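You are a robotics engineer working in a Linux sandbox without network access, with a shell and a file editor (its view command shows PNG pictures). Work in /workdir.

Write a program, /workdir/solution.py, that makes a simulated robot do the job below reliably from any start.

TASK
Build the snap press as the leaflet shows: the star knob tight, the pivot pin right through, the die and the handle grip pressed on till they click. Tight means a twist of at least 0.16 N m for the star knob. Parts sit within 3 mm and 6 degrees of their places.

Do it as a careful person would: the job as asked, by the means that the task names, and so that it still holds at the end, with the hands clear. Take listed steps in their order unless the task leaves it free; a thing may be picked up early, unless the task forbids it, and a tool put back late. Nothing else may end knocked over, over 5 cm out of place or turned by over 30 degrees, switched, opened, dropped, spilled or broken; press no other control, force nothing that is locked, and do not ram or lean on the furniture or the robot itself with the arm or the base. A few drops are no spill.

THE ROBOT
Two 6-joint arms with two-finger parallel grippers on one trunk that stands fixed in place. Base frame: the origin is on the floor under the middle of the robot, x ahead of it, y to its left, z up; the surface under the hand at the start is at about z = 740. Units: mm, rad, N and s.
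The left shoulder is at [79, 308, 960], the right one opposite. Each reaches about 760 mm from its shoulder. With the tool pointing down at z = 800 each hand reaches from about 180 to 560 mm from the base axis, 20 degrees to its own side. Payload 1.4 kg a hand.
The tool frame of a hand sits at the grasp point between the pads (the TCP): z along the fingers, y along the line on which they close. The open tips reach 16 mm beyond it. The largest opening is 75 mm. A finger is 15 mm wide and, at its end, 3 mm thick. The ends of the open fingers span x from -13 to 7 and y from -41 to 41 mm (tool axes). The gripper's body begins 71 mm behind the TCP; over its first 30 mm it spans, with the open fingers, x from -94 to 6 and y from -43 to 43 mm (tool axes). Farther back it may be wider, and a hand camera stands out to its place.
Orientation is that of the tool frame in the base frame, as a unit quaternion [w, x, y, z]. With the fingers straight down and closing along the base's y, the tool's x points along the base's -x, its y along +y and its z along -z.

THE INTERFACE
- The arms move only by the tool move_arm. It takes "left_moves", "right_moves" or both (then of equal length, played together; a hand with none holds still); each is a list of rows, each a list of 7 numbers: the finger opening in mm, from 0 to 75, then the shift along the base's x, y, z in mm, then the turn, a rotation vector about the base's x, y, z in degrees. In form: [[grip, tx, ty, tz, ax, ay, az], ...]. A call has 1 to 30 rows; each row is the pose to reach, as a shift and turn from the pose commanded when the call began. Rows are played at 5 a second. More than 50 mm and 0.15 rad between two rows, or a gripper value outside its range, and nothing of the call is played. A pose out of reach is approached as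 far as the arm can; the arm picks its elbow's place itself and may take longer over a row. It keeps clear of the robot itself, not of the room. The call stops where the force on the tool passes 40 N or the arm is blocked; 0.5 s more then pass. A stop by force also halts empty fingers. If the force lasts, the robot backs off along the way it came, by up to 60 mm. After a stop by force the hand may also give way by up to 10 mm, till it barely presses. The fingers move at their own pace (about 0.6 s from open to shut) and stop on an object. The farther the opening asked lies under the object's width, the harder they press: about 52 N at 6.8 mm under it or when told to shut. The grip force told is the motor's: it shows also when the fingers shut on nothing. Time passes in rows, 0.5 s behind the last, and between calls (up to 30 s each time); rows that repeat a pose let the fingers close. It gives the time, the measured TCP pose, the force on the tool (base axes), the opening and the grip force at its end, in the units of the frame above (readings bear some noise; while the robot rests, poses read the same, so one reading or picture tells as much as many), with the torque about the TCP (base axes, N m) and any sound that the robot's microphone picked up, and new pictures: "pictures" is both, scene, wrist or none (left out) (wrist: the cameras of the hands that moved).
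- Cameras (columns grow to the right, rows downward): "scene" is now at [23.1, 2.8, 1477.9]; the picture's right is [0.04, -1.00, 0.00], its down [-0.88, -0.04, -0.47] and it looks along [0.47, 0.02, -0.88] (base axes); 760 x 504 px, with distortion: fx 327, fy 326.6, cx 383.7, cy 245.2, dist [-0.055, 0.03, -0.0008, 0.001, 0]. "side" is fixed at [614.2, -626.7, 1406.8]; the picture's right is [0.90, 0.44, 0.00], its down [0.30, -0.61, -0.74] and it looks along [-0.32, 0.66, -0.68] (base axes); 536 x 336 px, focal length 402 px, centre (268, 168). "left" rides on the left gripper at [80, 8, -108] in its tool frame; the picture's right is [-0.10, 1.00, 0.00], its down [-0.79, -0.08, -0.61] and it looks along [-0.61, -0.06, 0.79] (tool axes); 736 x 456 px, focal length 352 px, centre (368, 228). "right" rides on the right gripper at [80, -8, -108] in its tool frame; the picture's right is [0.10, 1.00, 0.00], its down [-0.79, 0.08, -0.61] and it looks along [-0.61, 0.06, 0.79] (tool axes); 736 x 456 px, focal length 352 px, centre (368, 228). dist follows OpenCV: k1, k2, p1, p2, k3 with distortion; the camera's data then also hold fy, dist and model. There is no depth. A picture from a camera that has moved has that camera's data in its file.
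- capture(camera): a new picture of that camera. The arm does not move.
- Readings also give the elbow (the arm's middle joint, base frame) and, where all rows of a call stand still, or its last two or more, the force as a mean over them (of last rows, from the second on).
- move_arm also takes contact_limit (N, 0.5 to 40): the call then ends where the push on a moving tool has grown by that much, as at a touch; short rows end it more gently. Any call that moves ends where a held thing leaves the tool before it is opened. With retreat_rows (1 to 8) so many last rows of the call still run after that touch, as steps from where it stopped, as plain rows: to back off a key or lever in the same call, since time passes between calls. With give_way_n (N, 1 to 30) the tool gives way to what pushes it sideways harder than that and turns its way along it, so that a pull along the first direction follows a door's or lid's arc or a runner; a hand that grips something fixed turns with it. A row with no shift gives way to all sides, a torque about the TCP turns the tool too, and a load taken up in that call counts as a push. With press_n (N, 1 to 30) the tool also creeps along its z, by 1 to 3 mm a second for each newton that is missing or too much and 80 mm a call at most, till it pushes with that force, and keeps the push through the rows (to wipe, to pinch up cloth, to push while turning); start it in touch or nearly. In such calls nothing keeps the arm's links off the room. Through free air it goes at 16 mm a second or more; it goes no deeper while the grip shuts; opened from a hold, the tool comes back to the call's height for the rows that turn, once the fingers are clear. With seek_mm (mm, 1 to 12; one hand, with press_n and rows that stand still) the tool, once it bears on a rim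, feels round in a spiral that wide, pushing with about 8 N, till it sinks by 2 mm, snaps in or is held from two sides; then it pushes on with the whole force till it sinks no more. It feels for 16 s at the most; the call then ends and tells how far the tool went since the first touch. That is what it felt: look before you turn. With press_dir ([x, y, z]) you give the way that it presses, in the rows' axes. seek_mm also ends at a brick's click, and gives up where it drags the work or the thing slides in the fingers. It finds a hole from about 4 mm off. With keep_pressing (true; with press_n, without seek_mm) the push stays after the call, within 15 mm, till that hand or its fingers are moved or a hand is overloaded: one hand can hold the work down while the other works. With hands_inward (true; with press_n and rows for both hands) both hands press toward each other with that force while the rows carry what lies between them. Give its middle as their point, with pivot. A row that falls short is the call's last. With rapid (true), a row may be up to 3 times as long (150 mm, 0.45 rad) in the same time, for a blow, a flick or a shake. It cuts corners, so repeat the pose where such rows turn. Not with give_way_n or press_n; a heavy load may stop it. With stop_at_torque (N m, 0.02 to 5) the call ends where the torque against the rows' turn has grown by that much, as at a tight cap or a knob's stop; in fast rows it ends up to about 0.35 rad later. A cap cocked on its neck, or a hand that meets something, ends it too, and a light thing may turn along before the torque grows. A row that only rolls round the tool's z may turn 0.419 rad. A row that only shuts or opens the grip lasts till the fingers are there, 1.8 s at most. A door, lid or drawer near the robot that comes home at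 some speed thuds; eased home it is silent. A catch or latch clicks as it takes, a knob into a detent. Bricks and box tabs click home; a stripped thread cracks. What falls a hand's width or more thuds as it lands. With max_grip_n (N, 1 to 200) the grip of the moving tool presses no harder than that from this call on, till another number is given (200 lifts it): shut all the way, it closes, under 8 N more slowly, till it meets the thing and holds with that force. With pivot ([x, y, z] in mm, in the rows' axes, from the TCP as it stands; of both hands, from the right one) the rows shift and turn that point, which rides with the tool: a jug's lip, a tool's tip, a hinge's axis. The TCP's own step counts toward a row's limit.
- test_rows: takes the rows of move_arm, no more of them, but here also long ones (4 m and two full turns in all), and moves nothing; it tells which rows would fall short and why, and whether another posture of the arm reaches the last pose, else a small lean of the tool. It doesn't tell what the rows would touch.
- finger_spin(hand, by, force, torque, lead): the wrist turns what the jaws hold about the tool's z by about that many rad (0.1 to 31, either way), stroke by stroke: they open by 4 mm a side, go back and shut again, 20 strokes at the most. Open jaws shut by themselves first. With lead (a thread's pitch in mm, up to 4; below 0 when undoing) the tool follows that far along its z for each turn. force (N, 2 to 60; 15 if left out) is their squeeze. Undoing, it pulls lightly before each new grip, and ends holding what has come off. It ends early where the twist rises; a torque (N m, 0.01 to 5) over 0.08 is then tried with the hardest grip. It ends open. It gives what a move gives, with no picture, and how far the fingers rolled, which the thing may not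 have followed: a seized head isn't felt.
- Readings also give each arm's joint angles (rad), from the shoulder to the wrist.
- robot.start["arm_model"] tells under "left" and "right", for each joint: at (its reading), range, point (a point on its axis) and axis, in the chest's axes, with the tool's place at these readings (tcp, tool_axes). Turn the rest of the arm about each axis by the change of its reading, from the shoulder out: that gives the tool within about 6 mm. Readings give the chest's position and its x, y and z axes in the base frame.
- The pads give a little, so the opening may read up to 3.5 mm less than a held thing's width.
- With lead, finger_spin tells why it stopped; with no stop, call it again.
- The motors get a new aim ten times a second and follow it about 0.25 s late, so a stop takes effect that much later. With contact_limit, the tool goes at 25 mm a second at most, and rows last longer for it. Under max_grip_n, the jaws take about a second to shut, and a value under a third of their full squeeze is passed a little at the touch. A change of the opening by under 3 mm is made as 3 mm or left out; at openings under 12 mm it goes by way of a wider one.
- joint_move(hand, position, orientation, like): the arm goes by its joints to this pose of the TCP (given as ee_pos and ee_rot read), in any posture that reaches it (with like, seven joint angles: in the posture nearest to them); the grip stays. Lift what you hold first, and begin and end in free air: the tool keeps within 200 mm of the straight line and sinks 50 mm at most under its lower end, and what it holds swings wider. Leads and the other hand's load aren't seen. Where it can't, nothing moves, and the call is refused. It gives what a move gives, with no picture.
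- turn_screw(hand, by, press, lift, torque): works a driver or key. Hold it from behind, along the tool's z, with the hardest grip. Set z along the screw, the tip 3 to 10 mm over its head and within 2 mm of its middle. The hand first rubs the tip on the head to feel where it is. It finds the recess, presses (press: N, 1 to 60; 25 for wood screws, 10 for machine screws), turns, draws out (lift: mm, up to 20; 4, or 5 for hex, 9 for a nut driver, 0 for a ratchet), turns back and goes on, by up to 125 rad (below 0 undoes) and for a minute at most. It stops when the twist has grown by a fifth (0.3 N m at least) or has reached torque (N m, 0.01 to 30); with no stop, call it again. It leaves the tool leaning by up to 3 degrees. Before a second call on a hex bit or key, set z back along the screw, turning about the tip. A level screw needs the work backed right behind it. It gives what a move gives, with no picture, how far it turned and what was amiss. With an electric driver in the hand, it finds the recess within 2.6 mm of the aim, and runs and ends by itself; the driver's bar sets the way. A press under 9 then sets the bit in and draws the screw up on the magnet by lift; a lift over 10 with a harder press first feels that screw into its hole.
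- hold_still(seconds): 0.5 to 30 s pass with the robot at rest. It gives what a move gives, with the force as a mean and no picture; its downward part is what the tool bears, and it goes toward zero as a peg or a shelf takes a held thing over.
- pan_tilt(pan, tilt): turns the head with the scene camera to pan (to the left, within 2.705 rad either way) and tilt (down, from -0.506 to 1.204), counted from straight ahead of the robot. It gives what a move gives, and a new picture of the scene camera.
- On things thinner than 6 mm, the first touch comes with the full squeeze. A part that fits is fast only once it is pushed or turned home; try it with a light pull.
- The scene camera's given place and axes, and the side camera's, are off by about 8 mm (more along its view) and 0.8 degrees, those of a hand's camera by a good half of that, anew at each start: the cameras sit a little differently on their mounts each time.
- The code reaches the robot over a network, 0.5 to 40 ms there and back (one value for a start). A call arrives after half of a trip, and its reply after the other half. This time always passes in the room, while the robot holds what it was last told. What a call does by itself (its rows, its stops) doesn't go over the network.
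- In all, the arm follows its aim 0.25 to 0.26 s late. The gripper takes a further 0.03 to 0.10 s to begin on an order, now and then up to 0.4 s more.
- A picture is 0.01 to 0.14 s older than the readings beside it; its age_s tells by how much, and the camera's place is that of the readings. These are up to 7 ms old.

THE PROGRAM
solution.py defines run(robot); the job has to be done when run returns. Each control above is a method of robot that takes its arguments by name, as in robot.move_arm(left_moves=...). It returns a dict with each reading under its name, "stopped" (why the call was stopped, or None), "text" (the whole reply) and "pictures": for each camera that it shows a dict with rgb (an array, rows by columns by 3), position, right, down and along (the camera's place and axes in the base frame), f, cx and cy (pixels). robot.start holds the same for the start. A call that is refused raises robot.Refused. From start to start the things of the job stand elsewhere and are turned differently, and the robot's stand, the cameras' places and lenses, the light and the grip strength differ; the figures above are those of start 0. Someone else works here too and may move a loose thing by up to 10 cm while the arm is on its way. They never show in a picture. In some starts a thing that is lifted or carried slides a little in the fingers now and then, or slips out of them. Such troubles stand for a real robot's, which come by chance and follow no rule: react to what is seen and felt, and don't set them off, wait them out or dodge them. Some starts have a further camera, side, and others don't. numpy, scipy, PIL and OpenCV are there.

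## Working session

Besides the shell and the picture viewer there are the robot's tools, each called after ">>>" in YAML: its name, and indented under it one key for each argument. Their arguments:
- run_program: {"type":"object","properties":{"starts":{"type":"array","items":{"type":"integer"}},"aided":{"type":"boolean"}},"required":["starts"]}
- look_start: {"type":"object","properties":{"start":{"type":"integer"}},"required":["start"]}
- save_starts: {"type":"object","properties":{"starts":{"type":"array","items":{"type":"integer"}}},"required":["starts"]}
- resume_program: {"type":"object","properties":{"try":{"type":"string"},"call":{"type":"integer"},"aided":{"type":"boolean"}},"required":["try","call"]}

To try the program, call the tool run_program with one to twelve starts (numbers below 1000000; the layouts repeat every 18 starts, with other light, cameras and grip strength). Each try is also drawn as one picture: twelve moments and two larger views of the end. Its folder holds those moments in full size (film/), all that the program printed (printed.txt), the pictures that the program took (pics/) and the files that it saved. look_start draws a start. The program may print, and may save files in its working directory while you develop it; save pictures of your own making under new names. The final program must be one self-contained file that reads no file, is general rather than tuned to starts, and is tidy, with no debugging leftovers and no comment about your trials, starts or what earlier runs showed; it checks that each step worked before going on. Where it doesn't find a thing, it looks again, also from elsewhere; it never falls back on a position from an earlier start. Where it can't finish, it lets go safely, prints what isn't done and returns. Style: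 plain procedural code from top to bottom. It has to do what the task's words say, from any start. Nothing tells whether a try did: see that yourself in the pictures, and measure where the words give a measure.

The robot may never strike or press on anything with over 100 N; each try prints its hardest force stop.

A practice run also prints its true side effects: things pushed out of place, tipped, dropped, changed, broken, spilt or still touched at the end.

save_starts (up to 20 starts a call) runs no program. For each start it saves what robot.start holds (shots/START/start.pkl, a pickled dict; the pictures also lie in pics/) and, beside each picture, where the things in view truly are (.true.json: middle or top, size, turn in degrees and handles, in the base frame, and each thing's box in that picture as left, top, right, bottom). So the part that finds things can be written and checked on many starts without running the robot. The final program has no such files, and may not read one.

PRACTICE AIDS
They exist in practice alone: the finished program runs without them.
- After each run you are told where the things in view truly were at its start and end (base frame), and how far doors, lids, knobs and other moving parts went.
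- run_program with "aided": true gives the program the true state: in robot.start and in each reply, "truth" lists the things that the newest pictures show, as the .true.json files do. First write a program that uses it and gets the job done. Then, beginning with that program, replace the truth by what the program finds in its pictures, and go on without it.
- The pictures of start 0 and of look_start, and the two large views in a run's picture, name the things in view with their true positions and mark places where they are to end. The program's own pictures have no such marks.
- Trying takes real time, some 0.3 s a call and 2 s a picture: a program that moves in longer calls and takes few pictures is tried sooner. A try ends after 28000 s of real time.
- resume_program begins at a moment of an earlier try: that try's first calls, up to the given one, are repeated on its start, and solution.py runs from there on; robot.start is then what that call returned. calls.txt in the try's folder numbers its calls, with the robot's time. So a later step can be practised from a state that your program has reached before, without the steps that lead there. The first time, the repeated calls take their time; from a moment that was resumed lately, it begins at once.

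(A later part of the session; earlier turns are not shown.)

View /workdir/v/a.png

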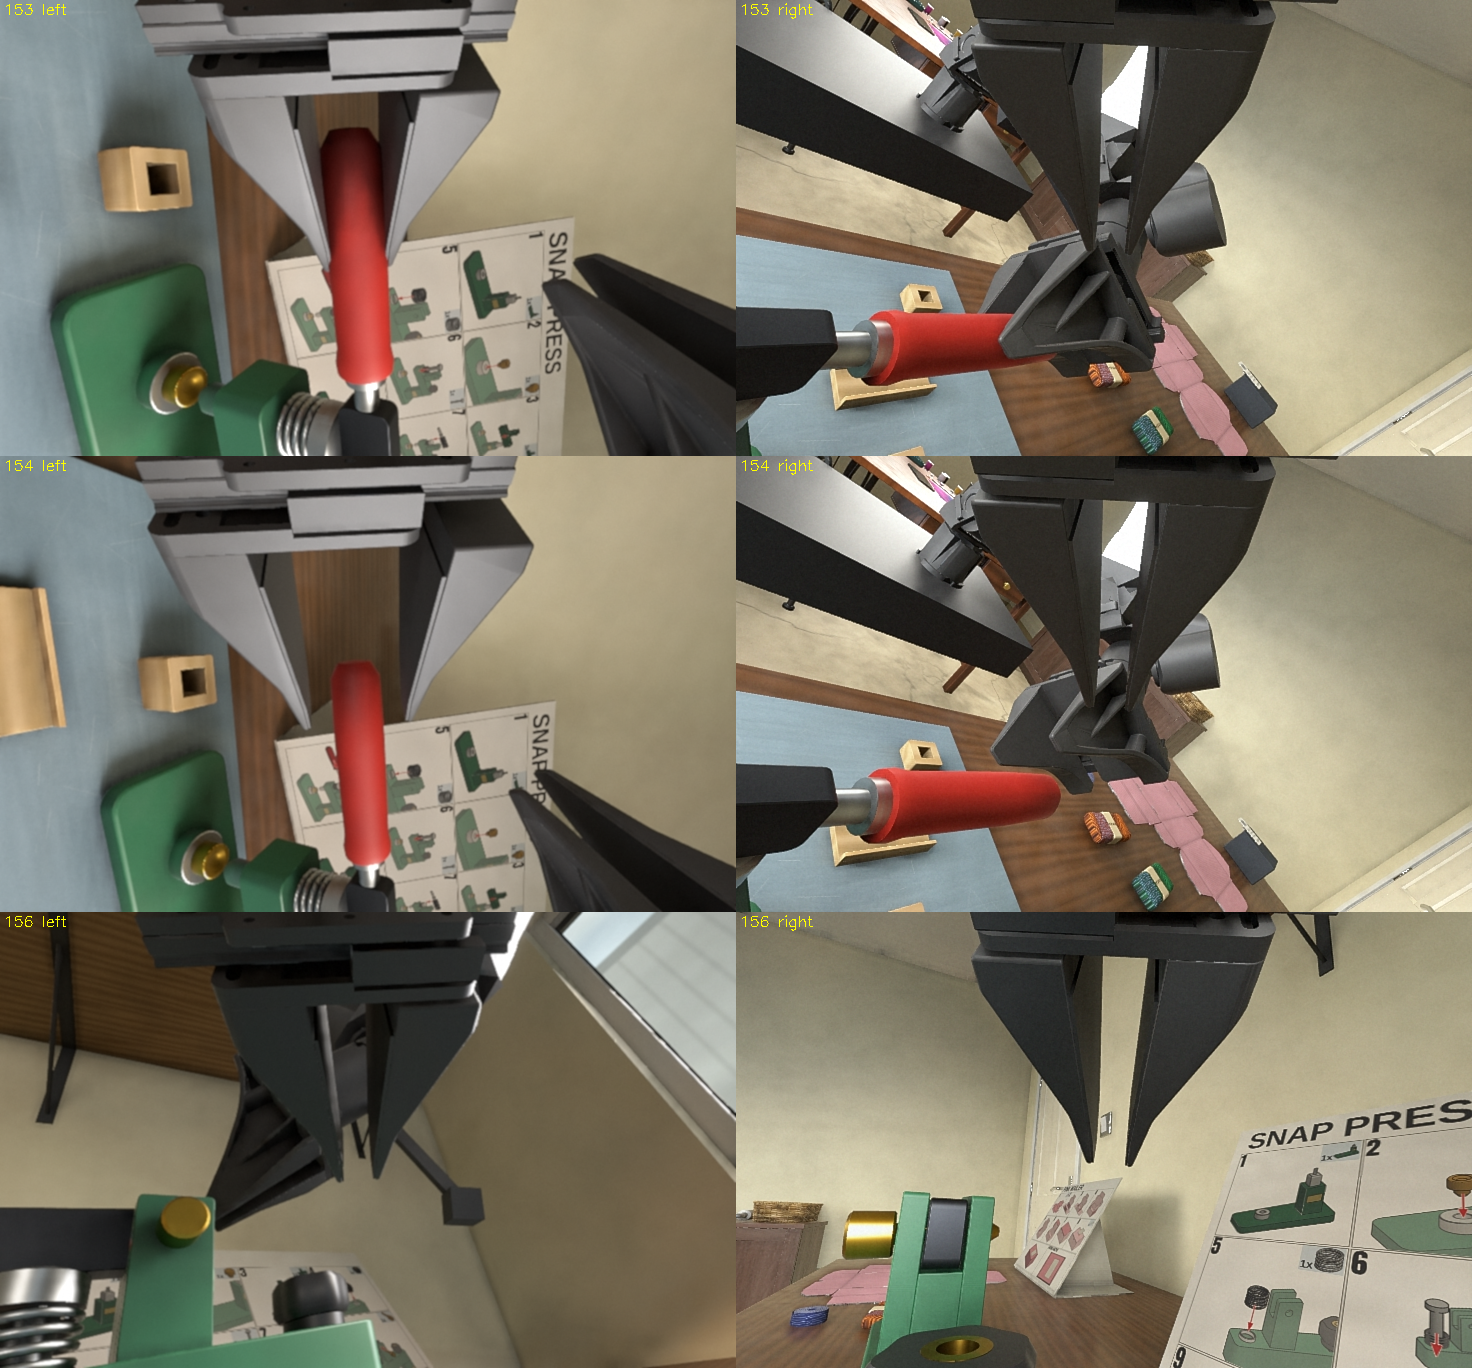

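```bash
cd /workdir; ls; wc -l src/*.py; cat build.sh; cat src/x_job.py
```

```text
body.py
build.sh
dbg.py
dev.py
e.py
ed.py
f_base.py
f_crad.py
f_fing.py
f_head.py
f_kin.py
f_kin2.py
f_kin3.py
f_leaf.py
f_press.py
f_small.py
kin.py
lib0.py
mont.py
n.sh
pics
runs
s.sh
sf.py
shapefit.py
shots
solution.py
src
src_c4
src_c8
start0
states
summ.py
t1.py
t10.py
t11.py
t12.py
t13.py
t14.py
t15.py
t16.py
t17.py
t18.py
t19.py
t2.py
t20.py
t21.py
t22.py
t23.py
t24.py
t25.py
t26.py
t27.py
t28.py
t29.py
t3.py
t30.py
t31.py
t4.py
t5.py
t6.py
t7.py
t8.py
t9.py
tr.py
v
vcore.py
vk.py
vm.py
vz.py
   138 src/a_poses.py
   212 src/b_shapes.py
   182 src/c_vision.py
   114 src/d_arm.py
   140 src/e_plan.py
   186 src/f_move.py
   127 src/g_calib.py
   214 src/h_find.py
   311 src/i_parts.py
   167 src/j_grasp.py
   127 src/k_hold.py
    73 src/k_room.py
   314 src/l_insert.py
    63 src/m_knob.py
   127 src/x_job.py
    56 src/y_debug.py
    41 src/z_run.py
  2592 total
#!/bin/bash
cat src/[a-y]_*.py ${1:-src/z_run.py} > solution.py


# ------------------------------------------------------------------ the job

def take_stock():
    """Finds the press, calibrates the arms on it, and finds the parts."""
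    things, fixtures = state['things'], state['fixtures']
    fixtures['unseen'] = block(200, 2000, -2000, 2000, 0, 140), np.eye(4)
    for arm in state['arms'].values():
        park(arm)
    scene = find_press()
    fixtures['unseen'] = block(-300, 2000, -2000, 2000, 0, 125), np.eye(4)
    for side, (beyond, height) in zip((1, 1, -1, -1), [(520, 30), (700, 320)] * 2):
        fixtures[side * beyond] = block(-300, 2000, *sorted((side * beyond, side * 2000)), 0, height), np.eye(4)
    leaflet = find_leaflet([scene])
    if leaflet is None:
        fixtures['leaflet'] = block(190, 2000, -2000, 2000, 0, 280), np.eye(4)
    else:
        things['leaflet'] = leaflet
    views = [scene] + survey()
    del fixtures['unseen']
    doubtful = []
    for name in PARTS:
        found = search(name, views)
        note('found', name, found and found['worth'], found and middle_of(name, found['T']))  #DBG
        if found:
            things[name] = found['T']
        if not found or found['worth'] < .45:
            doubtful.append(name)
    note(keep('survey', views))  #DBG
    for name in doubtful:
        if name in things:
            lose(name)
        find_again(name)


def follow_press():
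    """Looks with the scene camera whether the press has been shifted on its board; if so, it is followed with its parts."""
    things, (pan, tilt, camera) = state['things'], state['gaze']
    on_it = ['base'] + [name for name in SEATS if {name, SEATS[name]['on']} <= set(things) and is_in(name, 4)]
    view = dict(scene_view(pan, tilt), camera=camera)
    picture = anchored(world_shot(view, 'board', *on_it), MODELS['board'], things['board'])
    model, old, offsets = MODELS['base'], things['base'], square(110, 2.5)
    turned = old @ rz(np.arange(-30, 31, 3))
    scores = np.array([match(model, T, [picture], offsets) for T in turned])
    k, j = np.unravel_index(scores.argmax(), scores.shape)
    there, here = [fit(model, T, upright_doubt('base', T, (mm, mm, .3), (.1, .1, mm)), [picture])
                   for T, mm in ((pose(None, offsets[j]) @ turned[k], 3), (old, 1))]
    moved = norm(apply(there['T'], model['V']) - apply(old, model['V'])).max()
    note('base', keep('base', [view]), moved, there['score'], here['score'], six(gap(old, there['T'])))  #DBG
    if moved > 5 and there['score'] > max(.3, 1.2 * here['score']):
        new = pose(None, there['T'][:3, 3] * [1, 1, 0]) @ spin(2, math.atan2(there['T'][1, 0], there['T'][0, 0]))
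        things.update({name: new @ inv(old) @ things[name] for name in on_it})
        MODELS['press'] = build(*base_items(new), *board_items())


def holder():
    return next((arm for arm in state['arms'].values() if arm['held']), None)


def fetch(name):
    """Gets a part into a hand in such a way that it can go into its seat; it may be put down on the way."""
    for turn in range(9):
        arm, place = holder(), None
        if not arm:
            if name not in state['things']:
                find_again(name)
            if turn < 4 and within_reach(name, way_out(name)) < .05:
                attempt(make_room, name)
                continue
            arm, G, width, T, place = plan_carry(name)
            pick(arm, name, G, width, T)
        if place is None and arm['held']['name'] == name and best_turn(arm, way_in(name))[1]:
            return arm
        put_down(arm, place)
    raise Setback('the %s could not be taken the right way round' % name)


def inspect(name, afresh=True):
    """Measures a part in its seat with both cameras; unless afresh, first from where they are."""
    left, right = state['arms'].values()
    for move in (afresh, True, True):
        if move:
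            watch(left, name, state['things'][name], eye_of(left))
            watch(right, name, state['things'][name], eye_of(left))
        found = measure(name, [take_view(left), take_view(right)])
        if found['score'] > .25 and found['count'] > 25:
            state['things'][name] = found['T']
            return
    lose(name)
    raise Setback('the %s is not in its seat' % name)


def finish(name):
    """Presses or screws home a part that has been put into its seat, and checks it."""
    if name == 'knob':
        tighten()
        inspect(name)
    if name == 'pin' and miss_of(name)[2] > 1.5 or name == 'die' and not state['clicked']:
        push_home(name, 29 if name == 'die' else 2.9)
        inspect(name)
    if miss_of(name)[2] > 2.8 and not (name in CLICKING and state['clicked']):
        raise Setback('the %s is not home' % name)


def seems_in(name):
    return not holder() and name in state['things'] and is_in(name, 1)


def fit_part(name):
    """Puts a part into its place, from wherever it is."""
    if seems_in(name):
        inspect(name)
    if not seems_in(name):
        arm = fetch(name)
        state['clicked'] = False
        insert(arm)
        if name == 'grip':
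            attempt(centre_grip, arm)
        let_go(arm)
        inspect(name, afresh=False)
        if not seems_in(name):
            inspect(name)
        if not seems_in(name):
            raise Setback('the %s has not stayed in its seat' % name)
    finish(name)
    note('DONE', name, keep('done'), six(miss_of(name)), state['clicked'])  #DBG
```

```bash
cd /workdir; cat src/a_poses.py src/b_shapes.py src/c_vision.py
```

```text
"""Builds the snap press with two arms and their hand cameras.

Order of work: find the press, calibrate each arm against it, survey the table,
then fit die, head, knob, spring, ram, lever, pin and grip, checking each one.
Poses are 4 x 4 matrices in mm. The work frame belongs to the press: its origin
lies on the board under the base, z points up and y from the column to the anvil.
"""
import functools
import math

import cv2
import numpy as np
from scipy.sparse.csgraph import dijkstra
from scipy.spatial import ConvexHull
from scipy.spatial.transform import Rotation

DEG = math.pi / 180
UP = np.array([0., 0., 1.])
rng = np.random.default_rng(0)
state = {}


# ------------------------------------------------------------------ poses

def pose(R=None, p=(0, 0, 0)):
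    T = np.eye(4)
    if R is not None:
        T[:3, :3] = R
    T[:3, 3] = p
    return T


def shift(x, y, z):
    return pose(None, (x, y, z))


def spin(axis, angle):
    """Turns about x, y or z (axis 0, 1 or 2), one for each angle given."""
    angle = np.asarray(angle, float)
    T = np.tile(np.eye(4), angle.shape + (1, 1))
    i, j = (axis + 1) % 3, (axis + 2) % 3
    T[..., i, i] = T[..., j, j] = np.cos(angle)
    T[..., j, i] = np.sin(angle)
    T[..., i, j] = -np.sin(angle)
    return T


def rx(degrees):
    return spin(0, np.radians(degrees))


def ry(degrees):
    return spin(1, np.radians(degrees))


def rz(degrees):
    return spin(2, np.radians(degrees))


def rotation(vector):
    return cv2.Rodrigues(np.asarray(vector, float).reshape(3))[0]


def rotvec(R):
    return Rotation.from_matrix(R).as_rotvec()


def inv(T):
    out = np.zeros_like(T)
    out[..., :3, :3] = np.swapaxes(T[..., :3, :3], -1, -2)
    out[..., :3, 3] = -(out[..., :3, :3] @ T[..., :3, 3:])[..., 0]
    out[..., 3, 3] = 1
    return out


def apply(T, X):
    return np.asarray(X, float) @ T[:3, :3].T + T[:3, 3]


def placed(poses, points):
    """Points carried by each of several poses."""
    return points @ np.swapaxes(poses[..., :3, :3], -1, -2) + poses[..., None, :3, 3]


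def step(d):
    """The pose of a six-vector: a shift and a rotation vector."""
    return pose(rotation(d[3:]), d[:3])


def gap(A, B):
    """The six-vector that leads from pose A to pose B, in A's axes."""
    D = inv(A) @ B
    return np.r_[D[:3, 3], rotvec(D[:3, :3])]


def adjoint(T):
    """Carries a small step made in frame T over to the frame in which T is given."""
    A = np.zeros((6, 6))
    A[:3, :3] = A[3:, 3:] = T[:3, :3]
    A[:3, 3:] = np.cross(T[:3, 3], T[:3, :3].T).T
    return A


def spread(mm, degrees):
    """A pose covariance from standard deviations, one or three of each kind."""
    return np.diag(np.r_[np.broadcast_to(mm, 3), np.radians(np.broadcast_to(degrees, 3))] ** 2)


def norm(v):
    return np.linalg.norm(v, axis=-1)


def unit(v):
    v = np.asarray(v, float)
    return v / np.maximum(norm(v), 1e-9)[..., None]


def angle_between(a, b):
    return np.degrees(np.arccos(np.clip(np.sum(unit(a) * unit(b), -1), -1, 1)))


def swing(a, b):
    """The shortest turn that takes direction a to direction b."""
    return pose(rotation(unit(np.cross(a, b)) * angle_between(a, b) * DEG))


def about(point, turn):
    """A turn made about a point."""
    return pose(None, point) @ turn @ pose(None, -np.asarray(point, float))


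def ramp(x, low, high):
    return np.clip((x - low) / (high - low), 0, 1)


def grid(*axes):
    """Every combination of the given values, as one flat array for each axis."""
    return [a.ravel() for a in np.meshgrid(*axes, indexing='ij')]


# ------------------------------------------------------------------ shapes of the things

PAINTS = ['any', 'green', 'steel', 'brass', 'black', 'red', 'board', 'wood', 'hole', 'finger', 'paper', 'coil', 'none']
SMOOTH, CREASE, DRAWN = range(3)


def ring(r, z, x=0, y=0, n=24):
    a = np.arange(n) * 2 * np.pi / n
    r = r * (1 + (1 - math.cos(math.pi / n)) * 2 / 3)
    return np.c_[x + r * np.cos(a), y + r * np.sin(a), np.full(n, float(z))]


def lathe(profile, x=0, y=0):
    return np.vstack([ring(r, z, x, y) for r, z in profile])


def oblong(x0, x1, y0, y1, z, r=0):
    corners = np.array([[x1 - r, y1 - r], [x0 + r, y1 - r], [x0 + r, y0 + r], [x1 - r, y0 + r]], float)
    a = np.radians(np.arange(4)[:, None] * 90 + ([0, 30, 60, 90] if r else [0]))
    xy = (corners[:, None] + r * np.stack([np.cos(a), np.sin(a)], -1)).reshape(-1, 2)
    return np.c_[xy, np.full(len(xy), float(z))]


def slab(x0, x1, y0, y1, z0, z1, r=0, top=0, foot=0):
    """A block with upright edges of radius r, and rounded at its top and foot."""
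    def layer(inset, z):
        return oblong(x0 + inset, x1 - inset, y0 + inset, y1 - inset, z, max(r - inset, .2) if r else 0)
    low = [layer(foot, z0), layer(.3 * foot, z0 + .3 * foot), layer(0, z0 + foot)] if foot else [layer(0, z0)]
    high = [layer(0, z1 - top), layer(.3 * top, z1 - .3 * top), layer(top, z1)] if top else [layer(0, z1)]
    return np.vstack(low + high)


def solid(points, paint, creases=False):
    """A convex body; only its outline is looked for unless its creases show, too."""
    return dict(V=np.asarray(points, float), paint=paint, creases=creases)


def loop(points, normal, paint):
    """A closed line drawn on a face, with the given paint inside it."""
    return dict(V=np.asarray(points, float), paint=paint, normal=np.asarray(normal, float))


def loop_edges(item):
    P, normal = item['V'], item['normal']
    ends = np.c_[np.arange(len(P)), np.roll(np.arange(len(P)), -1)]
    outward = unit(np.cross(P[ends[:, 1]] - P, normal))
    outward *= np.sign(np.sum(outward * (P - P.mean(0))))
    return ends, np.stack([np.tile(normal, (len(P), 1)), outward], 1), np.full(len(P), DRAWN)


def hull_edges(hull, creases):
    normals = hull.equations[:, :3]
    face, corner = np.nonzero(hull.neighbors > np.arange(len(normals))[:, None])
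    pair = np.stack([normals[face], normals[hull.neighbors[face, corner]]], 1)
    cosine = np.sum(pair[:, 0] * pair[:, 1], 1)
    ends = np.c_[hull.simplices[face, (corner + 1) % 3], hull.simplices[face, (corner + 2) % 3]]
    real = cosine < .99995
    return ends[real], pair[real], np.where((cosine[real] < .8) & creases, CREASE, SMOOTH)


def body(hull, paint):
    """What is needed of a convex solid for hiding and for bumping: planes and a rounded box."""
    P = hull.points[hull.vertices]
    middle, half = (P.max(0) + P.min(0)) / 2, np.ptp(P, axis=0) / 2
    orders = np.array([[0, 1, 2], [1, 2, 0], [2, 0, 1]])
    corners = (half[orders[:, :2]].sum(1) - np.abs(P - middle)[:, orders[:, :2]].sum(2).max(0)) / (2 - math.sqrt(2))
    order = orders[corners.argmax()]
    return dict(V=P, planes=np.unique(hull.equations.round(4), axis=0), paint=paint, middle=middle, order=order,
                radius=norm(P - middle).max(), half=half[order], corner=min(corners.max(), *half[order[:2]]))


def build(*items):
    """A model: the edges of solids and loops, the solids themselves, and points all over them."""
    edges, solids, skin, first = [], [], [], 0
    for item in items:
        paint = PAINTS.index(item['paint'])
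        if 'normal' in item:
            (ends, normals, kind), owner = loop_edges(item), -1
        else:
            hull = ConvexHull(item['V'])
            (ends, normals, kind), owner = hull_edges(hull, item['creases']), len(solids)
            solids.append(body(hull, paint))
            skin += [item['V'][ends[:, 0]] * t + item['V'][ends[:, 1]] * (1 - t) for t in np.linspace(0, 1, 12)]
        edges.append((item['V'], ends + first, normals, kind, np.full(len(ends), owner), np.full(len(ends), paint)))
        first += len(item['V'])
    model = dict(zip(('V', 'ends', 'normals', 'kind', 'owner', 'paint'), map(np.concatenate, zip(*edges))))
    skin = np.vstack(skin)
    model['skin'] = skin[np.unique((skin / 11).round(), axis=0, return_index=True)[1]]
    model['solids'] = solids
    model['middle'] = (model['V'].max(0) + model['V'].min(0)) / 2
    return model


ACROSS = ry(90) @ rz(90)      # takes x, y, z to y, z, x
LENGTHWISE = rx(-90)          # takes z to y
BOARD = (-190, 90, -330, 330)
PLATE = (-42, 42, -100, 105)
TABLE_Z, PLATE_Z = -9, 16.2


def base_items(T=np.eye(4)):
    """The base of the press, standing upright at pose T."""
    post = np.vstack([oblong(-w, w, -60 - w, w - 60, z) for w, z in ((11, 85), (11, 110), (9.15, 113.2))])
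    items = [solid(slab(*PLATE, 0, PLATE_Z, 13.7, 3.8, 3.2), 'green'),
             solid(slab(-19, 19, -79, -41, 12, 85, 3.8, 3.6), 'green'),
             solid(post, 'steel', True),
             solid(lathe([(3.9, 113.2), (3.9, 128.5), (2.6, 130)], 0, -60), 'steel'),
             solid(lathe([(17, PLATE_Z), (17, 29.3)], 0, 40), 'steel', True),
             loop(ring(5.9, 29.3, 0, 40), UP, 'hole'),
             loop(apply(ACROSS, oblong(-75.2, -44.8, 45.3, 64, -19)), -T[:3, 0], 'any')]
    return [dict(item, V=apply(T, item['V'])) for item in items]


def board_items():
    """The board that the press stands on, with its holders and cradles."""
    rim = oblong(*BOARD, 0)
    rim = np.vstack([np.linspace(rim[k], rim[(k + 1) % 4], 12, endpoint=False) for k in range(4)])
    blocks = [(13.4, 46.6, 183.4, 216.6, 0, 30), (-144.6, -115.4, 255.4, 284.6, 0, 16), (-65, -35, 185, 255, 0, 12),
              (-65.5, -44.5, -285, -245, 0, 14), (-61.5, -48.5, -295, -235, 0, 8),
              (-141.8, -118.2, -287.3, -272.7, 0, 16), (-158.5, -147.5, -284, -276, 0, 10.5)]
    return [loop(rim, UP, 'board'), *[solid(slab(*size), 'wood') for size in blocks],
            loop(oblong(21.2, 38.8, 191.2, 208.8, 30), UP, 'hole'),
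            loop(oblong(-136.8, -123.2, 263.2, 276.8, 16), UP, 'hole')]


def head_model():
    items = [solid(slab(-19, 19, -22, 120, 0, 30, 6.4, 1.2), 'green'),
             solid(slab(-7.7, 7.7, 48, 76, 28, 61), 'green', True),
             solid(lathe([(10.4, 30), (10.4, 34)], 0, 100), 'steel'),
             loop(ring(8.4, 34, 0, 100), UP, 'hole'),
             loop(ring(8.4, 0, 0, 100), -UP, 'hole'),
             loop(oblong(-11.4, 11.4, -11.4, 11.4, 30), UP, 'hole'),
             loop(oblong(-11.4, 11.4, -11.4, 11.4, 0), -UP, 'hole')]
    for s in (-1, 1):
        items += [solid(slab(*sorted((6.75 * s, 15 * s)), 48, 76, 28, 87, 1.5, 1.2), 'green'),
                  loop(apply(ACROSS, ring(4.1, 15 * s, 62, 73)), (s, 0, 0), 'hole'),
                  loop(apply(ACROSS, ring(4.1, 6.75 * s, 62, 73)), (-s, 0, 0), 'hole')]
    return build(*items)


def knob_model():
    a = np.radians((np.arange(6)[:, None] * 60 + [-7, 7]).ravel())
    lobes = [np.c_[r * np.cos(a), r * np.sin(a), np.full(12, z)] for r, z in ((16, 6), (17, 8), (17, 20), (15.6, 23))]
    return build(solid(np.vstack(lobes), 'black'), solid(lathe([(13.2, 0), (13.2, 6)]), 'steel'),
                 loop(ring(7, 23), UP, 'any'), loop(ring(4, 23), UP, 'hole'), loop(ring(4, 0), -UP, 'hole'))


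def lever_model():
    return build(
        solid(apply(ACROSS, slab(-13.6, 58.5, -12, 12, -5.7, 5.7, 4)), 'black'),
        solid(apply(LENGTHWISE, lathe([(5.4, 58.5), (5.4, 70.6)])), 'steel'),
        solid(apply(LENGTHWISE, lathe([(9, 70.6), (9, 75.6)])), 'steel'),
        solid(apply(LENGTHWISE, lathe([(5.45, 75.6), (5.45, 116.4), (3.7, 120.4)])), 'steel'),
        *[loop(apply(ACROSS, ring(4.15, 5.7 * s)), (s, 0, 0), 'any') for s in (-1, 1)])


def turned_model(paint, *profiles, loops=()):
    return build(*[solid(lathe(profile), paint) for profile in profiles], *loops)


# A finger in sections: z, front and back x, and outer and inner y beyond the pad's face.
FINGER = np.array([[13.8, 5, -5.5, 2.3, 0], [5, 4.4, -14, 4.8, 0], [-6, 4, -24, 6.6, 0], [-20, 5, -36, 10.5, 1],
                   [-38, 5, -55, 18.2, 2.7], [-52, 4, -90, 25, 3]])


@functools.lru_cache(None)
def fingers(opening):
    items = [solid(slab(-94, 4, -70, 70, -110, -62), 'none')]
    for s in (-1, 1):
        cuts = [[[front, inner, z], [front, outer, z], [back, inner + min(3, .8 * outer), z], [back, inner, z]]
                for z, front, back, outer, inner in FINGER]
        cuts = (np.array(cuts) + [0, opening / 2, 0]) * [1, s, 1]
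        items += [solid(np.vstack(cuts[k:k + 2]), 'finger') for k in range(len(cuts) - 1)]
    return build(*items)


# Each part goes on along its own -z.
MODELS = {
    'base': build(*base_items()),
    'board': build(*board_items()),
    'press': build(*base_items(), *board_items()),
    'leaflet': build(solid(slab(1, 170, -210, 210, 0, 304), 'none'),
                     loop(apply(ACROSS, oblong(-210, 210, 0, 304, 0)), (-1, 0, 0), 'paper')),
    'die': turned_model('brass', [(2.8, 0), (5.6, 4.4), (5.6, 11)], [(11, 11), (11, 23), (10, 24)]),
    'head': head_model(),
    'knob': knob_model(),
    'spring': turned_model('coil', [(13, 0), (14, 1.2), (14, 18.8), (13, 20)]),
    'ram': turned_model('steel', [(5.8, 0), (8.1, 4.5), (8.1, 80)], [(14.5, 80), (14.5, 89), (13.5, 90)]),
    'lever': lever_model(),
    'pin': turned_model('brass', [(1.8, 0), (3.7, 3.5), (3.7, 36.5)], [(7.5, 36.5), (7.5, 49.2), (6.7, 50)]),
    'grip': turned_model('red', [(11.2, 0), (12.1, 1), (12.1, 5), (11.5, 11)],
                         [(11.5, 11), (12.1, 50), (12.1, 65), (11.7, 86), (10.9, 93.5), (7.6, 99.6)],
                         loops=[loop(ring(6.8, 0), -UP, 'hole')]),
}
# Where the weight of each part acts, and its mass in kg.
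LOADS = {'die': (0, 0, 15, .04), 'head': (0, 53, 24, .42), 'knob': (0, 0, 12, .03), 'spring': (0, 0, 10, .02),
         'ram': (0, 0, 52, .15), 'lever': (0, 40, 0, .17), 'pin': (0, 0, 33, .03), 'grip': (0, 0, 52, .03)}
NO_LOAD = np.zeros(4)

# A part's main paint, whether it is round about its z, how it can rest, and where its cradle holds it.
PARTS = {
    'head': dict(paint='green', round=False, rests=[ry(0), ry(90), ry(-90)]),
    'grip': dict(paint='red', round=True, rests=[ry(90), ry(0)], cradle=shift(-50, 170, 17) @ LENGTHWISE),
    'lever': dict(paint='black', round=False, rests=[rx(2.5) @ ry(90), rx(2.5) @ ry(-90), ry(0)], cradle=shift(-55, -290.5, 20)),
    'pin': dict(paint='brass', round=True, rests=[ry(83.5), ry(180)], cradle=shift(-110, -280, 17.5) @ ry(-90)),
    'die': dict(paint='brass', round=True, rests=[ry(0), ry(56), ry(90), ry(180)]),
    'ram': dict(paint='steel', round=True, rests=[ry(0), ry(85.2), ry(180)]),
    'spring': dict(paint='coil', round=True, rests=[ry(0), ry(90)]),
    'knob': dict(paint='black', round=True, rests=[ry(0), rz(30), ry(90), ry(90) @ rz(30), ry(180)]),
}


# ------------------------------------------------------------------ pictures

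def paint_score(colours, paint):
    """How well colours suit a paint, from 0 to 1."""
    r, g, b = colours[..., 0], colours[..., 1], colours[..., 2]
    top = np.maximum(np.maximum(r, g), b) + 8
    if paint == 'green':
        return ramp((g - np.maximum(r, b * 1.04)) / top, .03, .13) * ramp((g - r) / top, .1, .25)
    if paint == 'red':
        return ramp((r - np.maximum(g, b)) / top, .3, .5) * ramp((g - b) / top, .2, .1)
    if paint == 'brass':
        return ramp((np.minimum(g, r) - b) / top, .25, .42) * ramp((r - g) / top, -.1, 0)
    if paint == 'wood':
        return ramp((r - b) / top, .1, .2) * ramp((r - g) / top, .3, .2)
    if paint == 'board':
        return ramp((b - r) / top, -.12, 0) * ramp((g - b) / top, .2, .1)
    if paint in ('steel', 'coil', 'black', 'finger', 'paper'):
        return ramp((top - 8 - np.minimum(np.minimum(r, g), b)) / (top + 15), .42, .25)
    return np.ones_like(r)


def project(view, X):
    """Pixels of points given in the camera's frame."""
    return X[..., :2] / np.maximum(X[..., 2:], 1e-3) * view['f'] + view['centre']


def in_picture(view, X, border=4):
    uv = project(view, X)
    return (X[..., 2] > 25) & np.all((uv > border) & (uv < np.array(view['rgb'].shape[1::-1]) - 1 - border), -1)


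def ray_entry(solid_, eye, rays):
    """At what multiple of their length rays enter a solid; infinite where they miss it."""
    entry = np.full(len(rays), np.inf)
    middle = solid_['middle'] - eye
    near = np.nonzero(middle @ middle - (rays @ middle) ** 2 / np.sum(rays * rays, 1) < solid_['radius'] ** 2)[0]
    if len(near):
        planes = solid_['planes']
        slope = rays[near] @ planes[:, :3].T + 1e-12
        t = -(planes[:, :3] @ eye + planes[:, 3]) / slope
        first, last = np.where(slope < 0, t, -np.inf).max(1), np.where(slope > 0, t, np.inf).min(1)
        entry[near] = np.where((first < last) & (last > 0), first, np.inf)
    return entry


def outline(view, model, T, others=(), spacing=4.):
    """Points on the visible edges of a model at pose T in the camera's frame, with their normals."""
    V, ends, kind = model['V'], model['ends'], model['kind']
    facing = np.einsum('ekj,ej->ek', model['normals'], unit(inv(T)[:3, 3] - V[ends[:, 0]]))
    rim = (facing[:, 0] * facing[:, 1] < 0) & (kind != DRAWN)
    shown = rim | (kind == CREASE) & (facing.min(1) > .12) | (kind == DRAWN) & (facing[:, 0] > .2)
    shown = np.nonzero(shown & (model['paint'] != PAINTS.index('none')))[0]
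    A, B = apply(T, V[ends[shown, 0]]), apply(T, V[ends[shown, 1]])
    length = norm(np.cross(B - A, unit(A + B))) * view['f'] / np.maximum((A[:, 2] + B[:, 2]) / 2, 60)
    run_up = np.cumsum(length)
    stations = np.arange(spacing / 2, length.sum(), spacing)
    k = np.minimum(np.searchsorted(run_up, stations), len(length) - 1)
    X = B[k] - (B - A)[k] * ((run_up[k] - stations) / length[k])[:, None]
    inside = in_picture(view, X)
    edge, along, X = shown[k][inside], (B - A)[k][inside], X[inside]

    def flat(direction):
        return (direction - X * direction[:, 2:] / X[:, 2:])[:, :2]
    normal = unit(flat(along))[:, ::-1] * [1, -1]
    outward = np.where(kind[edge, None] == DRAWN, model['normals'][edge, 1], model['normals'][edge].sum(1))
    normal *= np.where(np.sum(normal * flat(outward @ T[:3, :3].T), 1) < 0, -1, 1)[:, None]

    # One ray just inside each edge tells if it is hidden, one just outside what lies behind it.
    n, aside = len(X), np.c_[normal, np.zeros(len(X))] * X[:, 2:] / view['f']
    rays = np.vstack([X - .3 * aside, X + 1.5 * aside])
    clear = 1 - .8 / norm(X) - .004 * (kind[edge] == DRAWN)
    seen, behind, depth = np.ones(n, bool), np.zeros(n, int), np.full(n, np.inf)
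    for j, (other, place) in enumerate([(model, T)] + list(others)):
        eye, local = inv(place)[:3, 3], rays @ place[:3, :3]
        for number, solid_ in enumerate(other['solids']):
            entry = ray_entry(solid_, eye, local)
            if j == 0:
                entry[np.tile(model['owner'][edge] == number, 2)] = np.inf
            seen &= (entry[:n] > clear) & (entry[n:] > .96)
            behind[entry[n:] < depth] = solid_['paint']
            depth = np.minimum(depth, entry[n:])
    paint = model['paint'][edge]
    faint = (kind[edge] != DRAWN) & (~rim[edge] | (behind == paint))
    seen &= ~(faint & rim[edge] & (depth < 1.012))
    points = dict(X=apply(inv(T), X), uv=project(view, X), normal=normal, paint=paint, faint=faint, edge=edge)
    return {key: value[seen] for key, value in points.items()}


def edge_gate(paint, inner, outer):
    """How well the colours on the two sides of an edge suit a thing of this paint."""
    within, beyond = paint_score(inner, paint), paint_score(outer, paint)
    darker = ramp((outer.mean(-1) - inner.mean(-1)) / (outer.mean(-1) + 10), -.05, .25)
    if paint in ('green', 'red', 'brass', 'board', 'wood', 'paper'):
        return within * (1 - .9 * beyond)
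    if paint in ('black', 'finger'):
        return within * np.maximum(.3 + .7 * darker, 1 - beyond)
    return darker if paint == 'hole' else within


def find_edges(view, points, reach):
    """The best edges along each point's normal: their offsets in pixels, and their weights."""
    s, normal = np.arange(-reach - 4, reach + 4.01, .5), points['normal']
    image, colour = view['rgb'].astype(np.float32), 0
    for k in (-1, 0, 1):
        P = (points['uv'] + k * normal[:, ::-1] * [-1, 1])[:, None] + normal[:, None] * s[:, None]
        colour = colour + cv2.remap(image, P.astype(np.float32), None, cv2.INTER_LINEAR, borderMode=cv2.BORDER_REPLICATE) / 3
    change = colour[:, 3:] - colour[:, :-3]
    grey = change.mean(2)
    slope = np.sqrt(grey ** 2 + 3 * np.mean((change - grey[..., None]) ** 2, 2))
    s, colour = (s[3:] + s[:-3]) / 2, (colour[:, 1:-2] + colour[:, 2:-1]) / 2
    before, peak, after = slope[:, 4:-6], slope[:, 5:-5], slope[:, 6:-4]
    offset = s[5:-5] + .25 * np.clip((after - before) / np.maximum(2 * peak - before - after, 1e-6), -1, 1)
    inner, outer = colour[:, :-10], colour[:, 10:]
    contrast = peak / (12 + .12 * np.maximum(inner.mean(2), outer.mean(2)))
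    weight = contrast ** 2 / (contrast ** 2 + .25) * ((peak >= before) & (peak > after))
    weight *= ramp(peak / (cv2.dilate(slope, np.ones((1, 13), np.uint8))[:, 5:-5] + 1e-3), .1, .6)
    for paint in np.unique(points['paint']):
        i, name = points['paint'] == paint, PAINTS[paint]
        weight[i] *= np.where(points['faint'][i, None], .4 * paint_score(inner[i], name) * paint_score(outer[i], name),
                              .03 + .97 * edge_gate(name, inner[i], outer[i]))
    best = np.argsort(-weight, 1)[:, :5]
    return np.take_along_axis(offset, best, 1), np.take_along_axis(weight, best, 1)


def pull(view, points, edges, T, blur):
    """How the edges found pull on a model at pose T: normal equations for a step, and their support."""
    X, (offset, weight) = apply(T, points['X']), edges
    moved = np.sum((project(view, X) - points['uv']) * points['normal'], 1)
    near = weight * np.exp(-.5 * ((offset - moved[:, None]) / blur) ** 2)
    total = near.sum(1)
    miss = (near * offset).sum(1) / np.maximum(total, 1e-9) - moved
    trust = total / (total + .25) / (blur ** 2 + 1)
    by_shift = np.c_[points['normal'], -np.sum(points['normal'] * X[:, :2], 1) / X[:, 2]] * view['f'] / X[:, 2:]
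    by_shift = by_shift @ T[:3, :3]
    J = np.c_[by_shift, np.cross(points['X'], by_shift)]
    return J.T @ (J * trust[:, None]), J.T @ (trust * miss), near.max(1)[~points['faint']]


WIDE = ((20, (10, 7, 5)), (10, (4, 3, 2)), (5, (2, 1.2, 1)))
NEAR = ((8, (4, 3, 2)), (5, (2, 1.2, 1)))
FINE = ((4, (1.5, 1)),)


def shot(view, camera, slack, others=()):
    """A picture for fitting: its camera's pose, that pose's covariance, and what else stands in it."""
    return dict(view=view, look=inv(camera), slack=slack, others=[(m, inv(camera) @ T) for m, T in others])


def fit(model, T, doubt, shots, rounds=NEAR, prior=None):
    """Lays a model onto the edges in several pictures, from pose T.

    The pose is known beforehand as prior, with covariance doubt. Gives the pose, its covariance,
    the share of its outline that lies on edges, and what each picture says by itself.
    """
    prior, known = T if prior is None else prior, np.linalg.inv(doubt)
    each = [dict(shot=s, T=s['look'] @ T, H=np.zeros((6, 6)), g=np.zeros(6), support=np.zeros(0)) for s in shots]
    H = known
    for reach, blurs in rounds:
        live = []
        for e in each:
            e['points'] = outline(e['shot']['view'], model, e['T'], e['shot']['others'])
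            if len(e['points']['X']) >= 6:
                e['edges'] = find_edges(e['shot']['view'], e['points'], reach)
                live.append(e)
        for blur in np.repeat(blurs, 3):
            H, g = known, -known @ gap(prior, T)
            for e in live:
                e['H'], e['g'], e['support'] = pull(e['shot']['view'], e['points'], e['edges'], e['T'], blur)
                e['g'] = e['g'] + e['H'] @ gap(e['shot']['look'] @ T, e['T'])
                carry = adjoint(inv(e['T']))
                e['slack'] = carry @ e['shot']['slack'] @ carry.T
                e['share'] = np.linalg.inv(np.eye(6) + e['H'] @ e['slack'])
                H, g = H + e['share'] @ e['H'], g + e['share'] @ e['g']
            move = np.linalg.solve(H, g)
            T = T @ step(move)
            for e in live:
                e['g'] = e['g'] - e['H'] @ move
                e['T'] = e['shot']['look'] @ T @ step(e['slack'] @ e['share'] @ e['g'])
    support = np.concatenate([e['support'] for e in each] + [np.zeros(0)])
    return dict(T=T, doubt=np.linalg.inv(H), score=support.sum() / (len(support) + 4), count=len(support), each=each)
```

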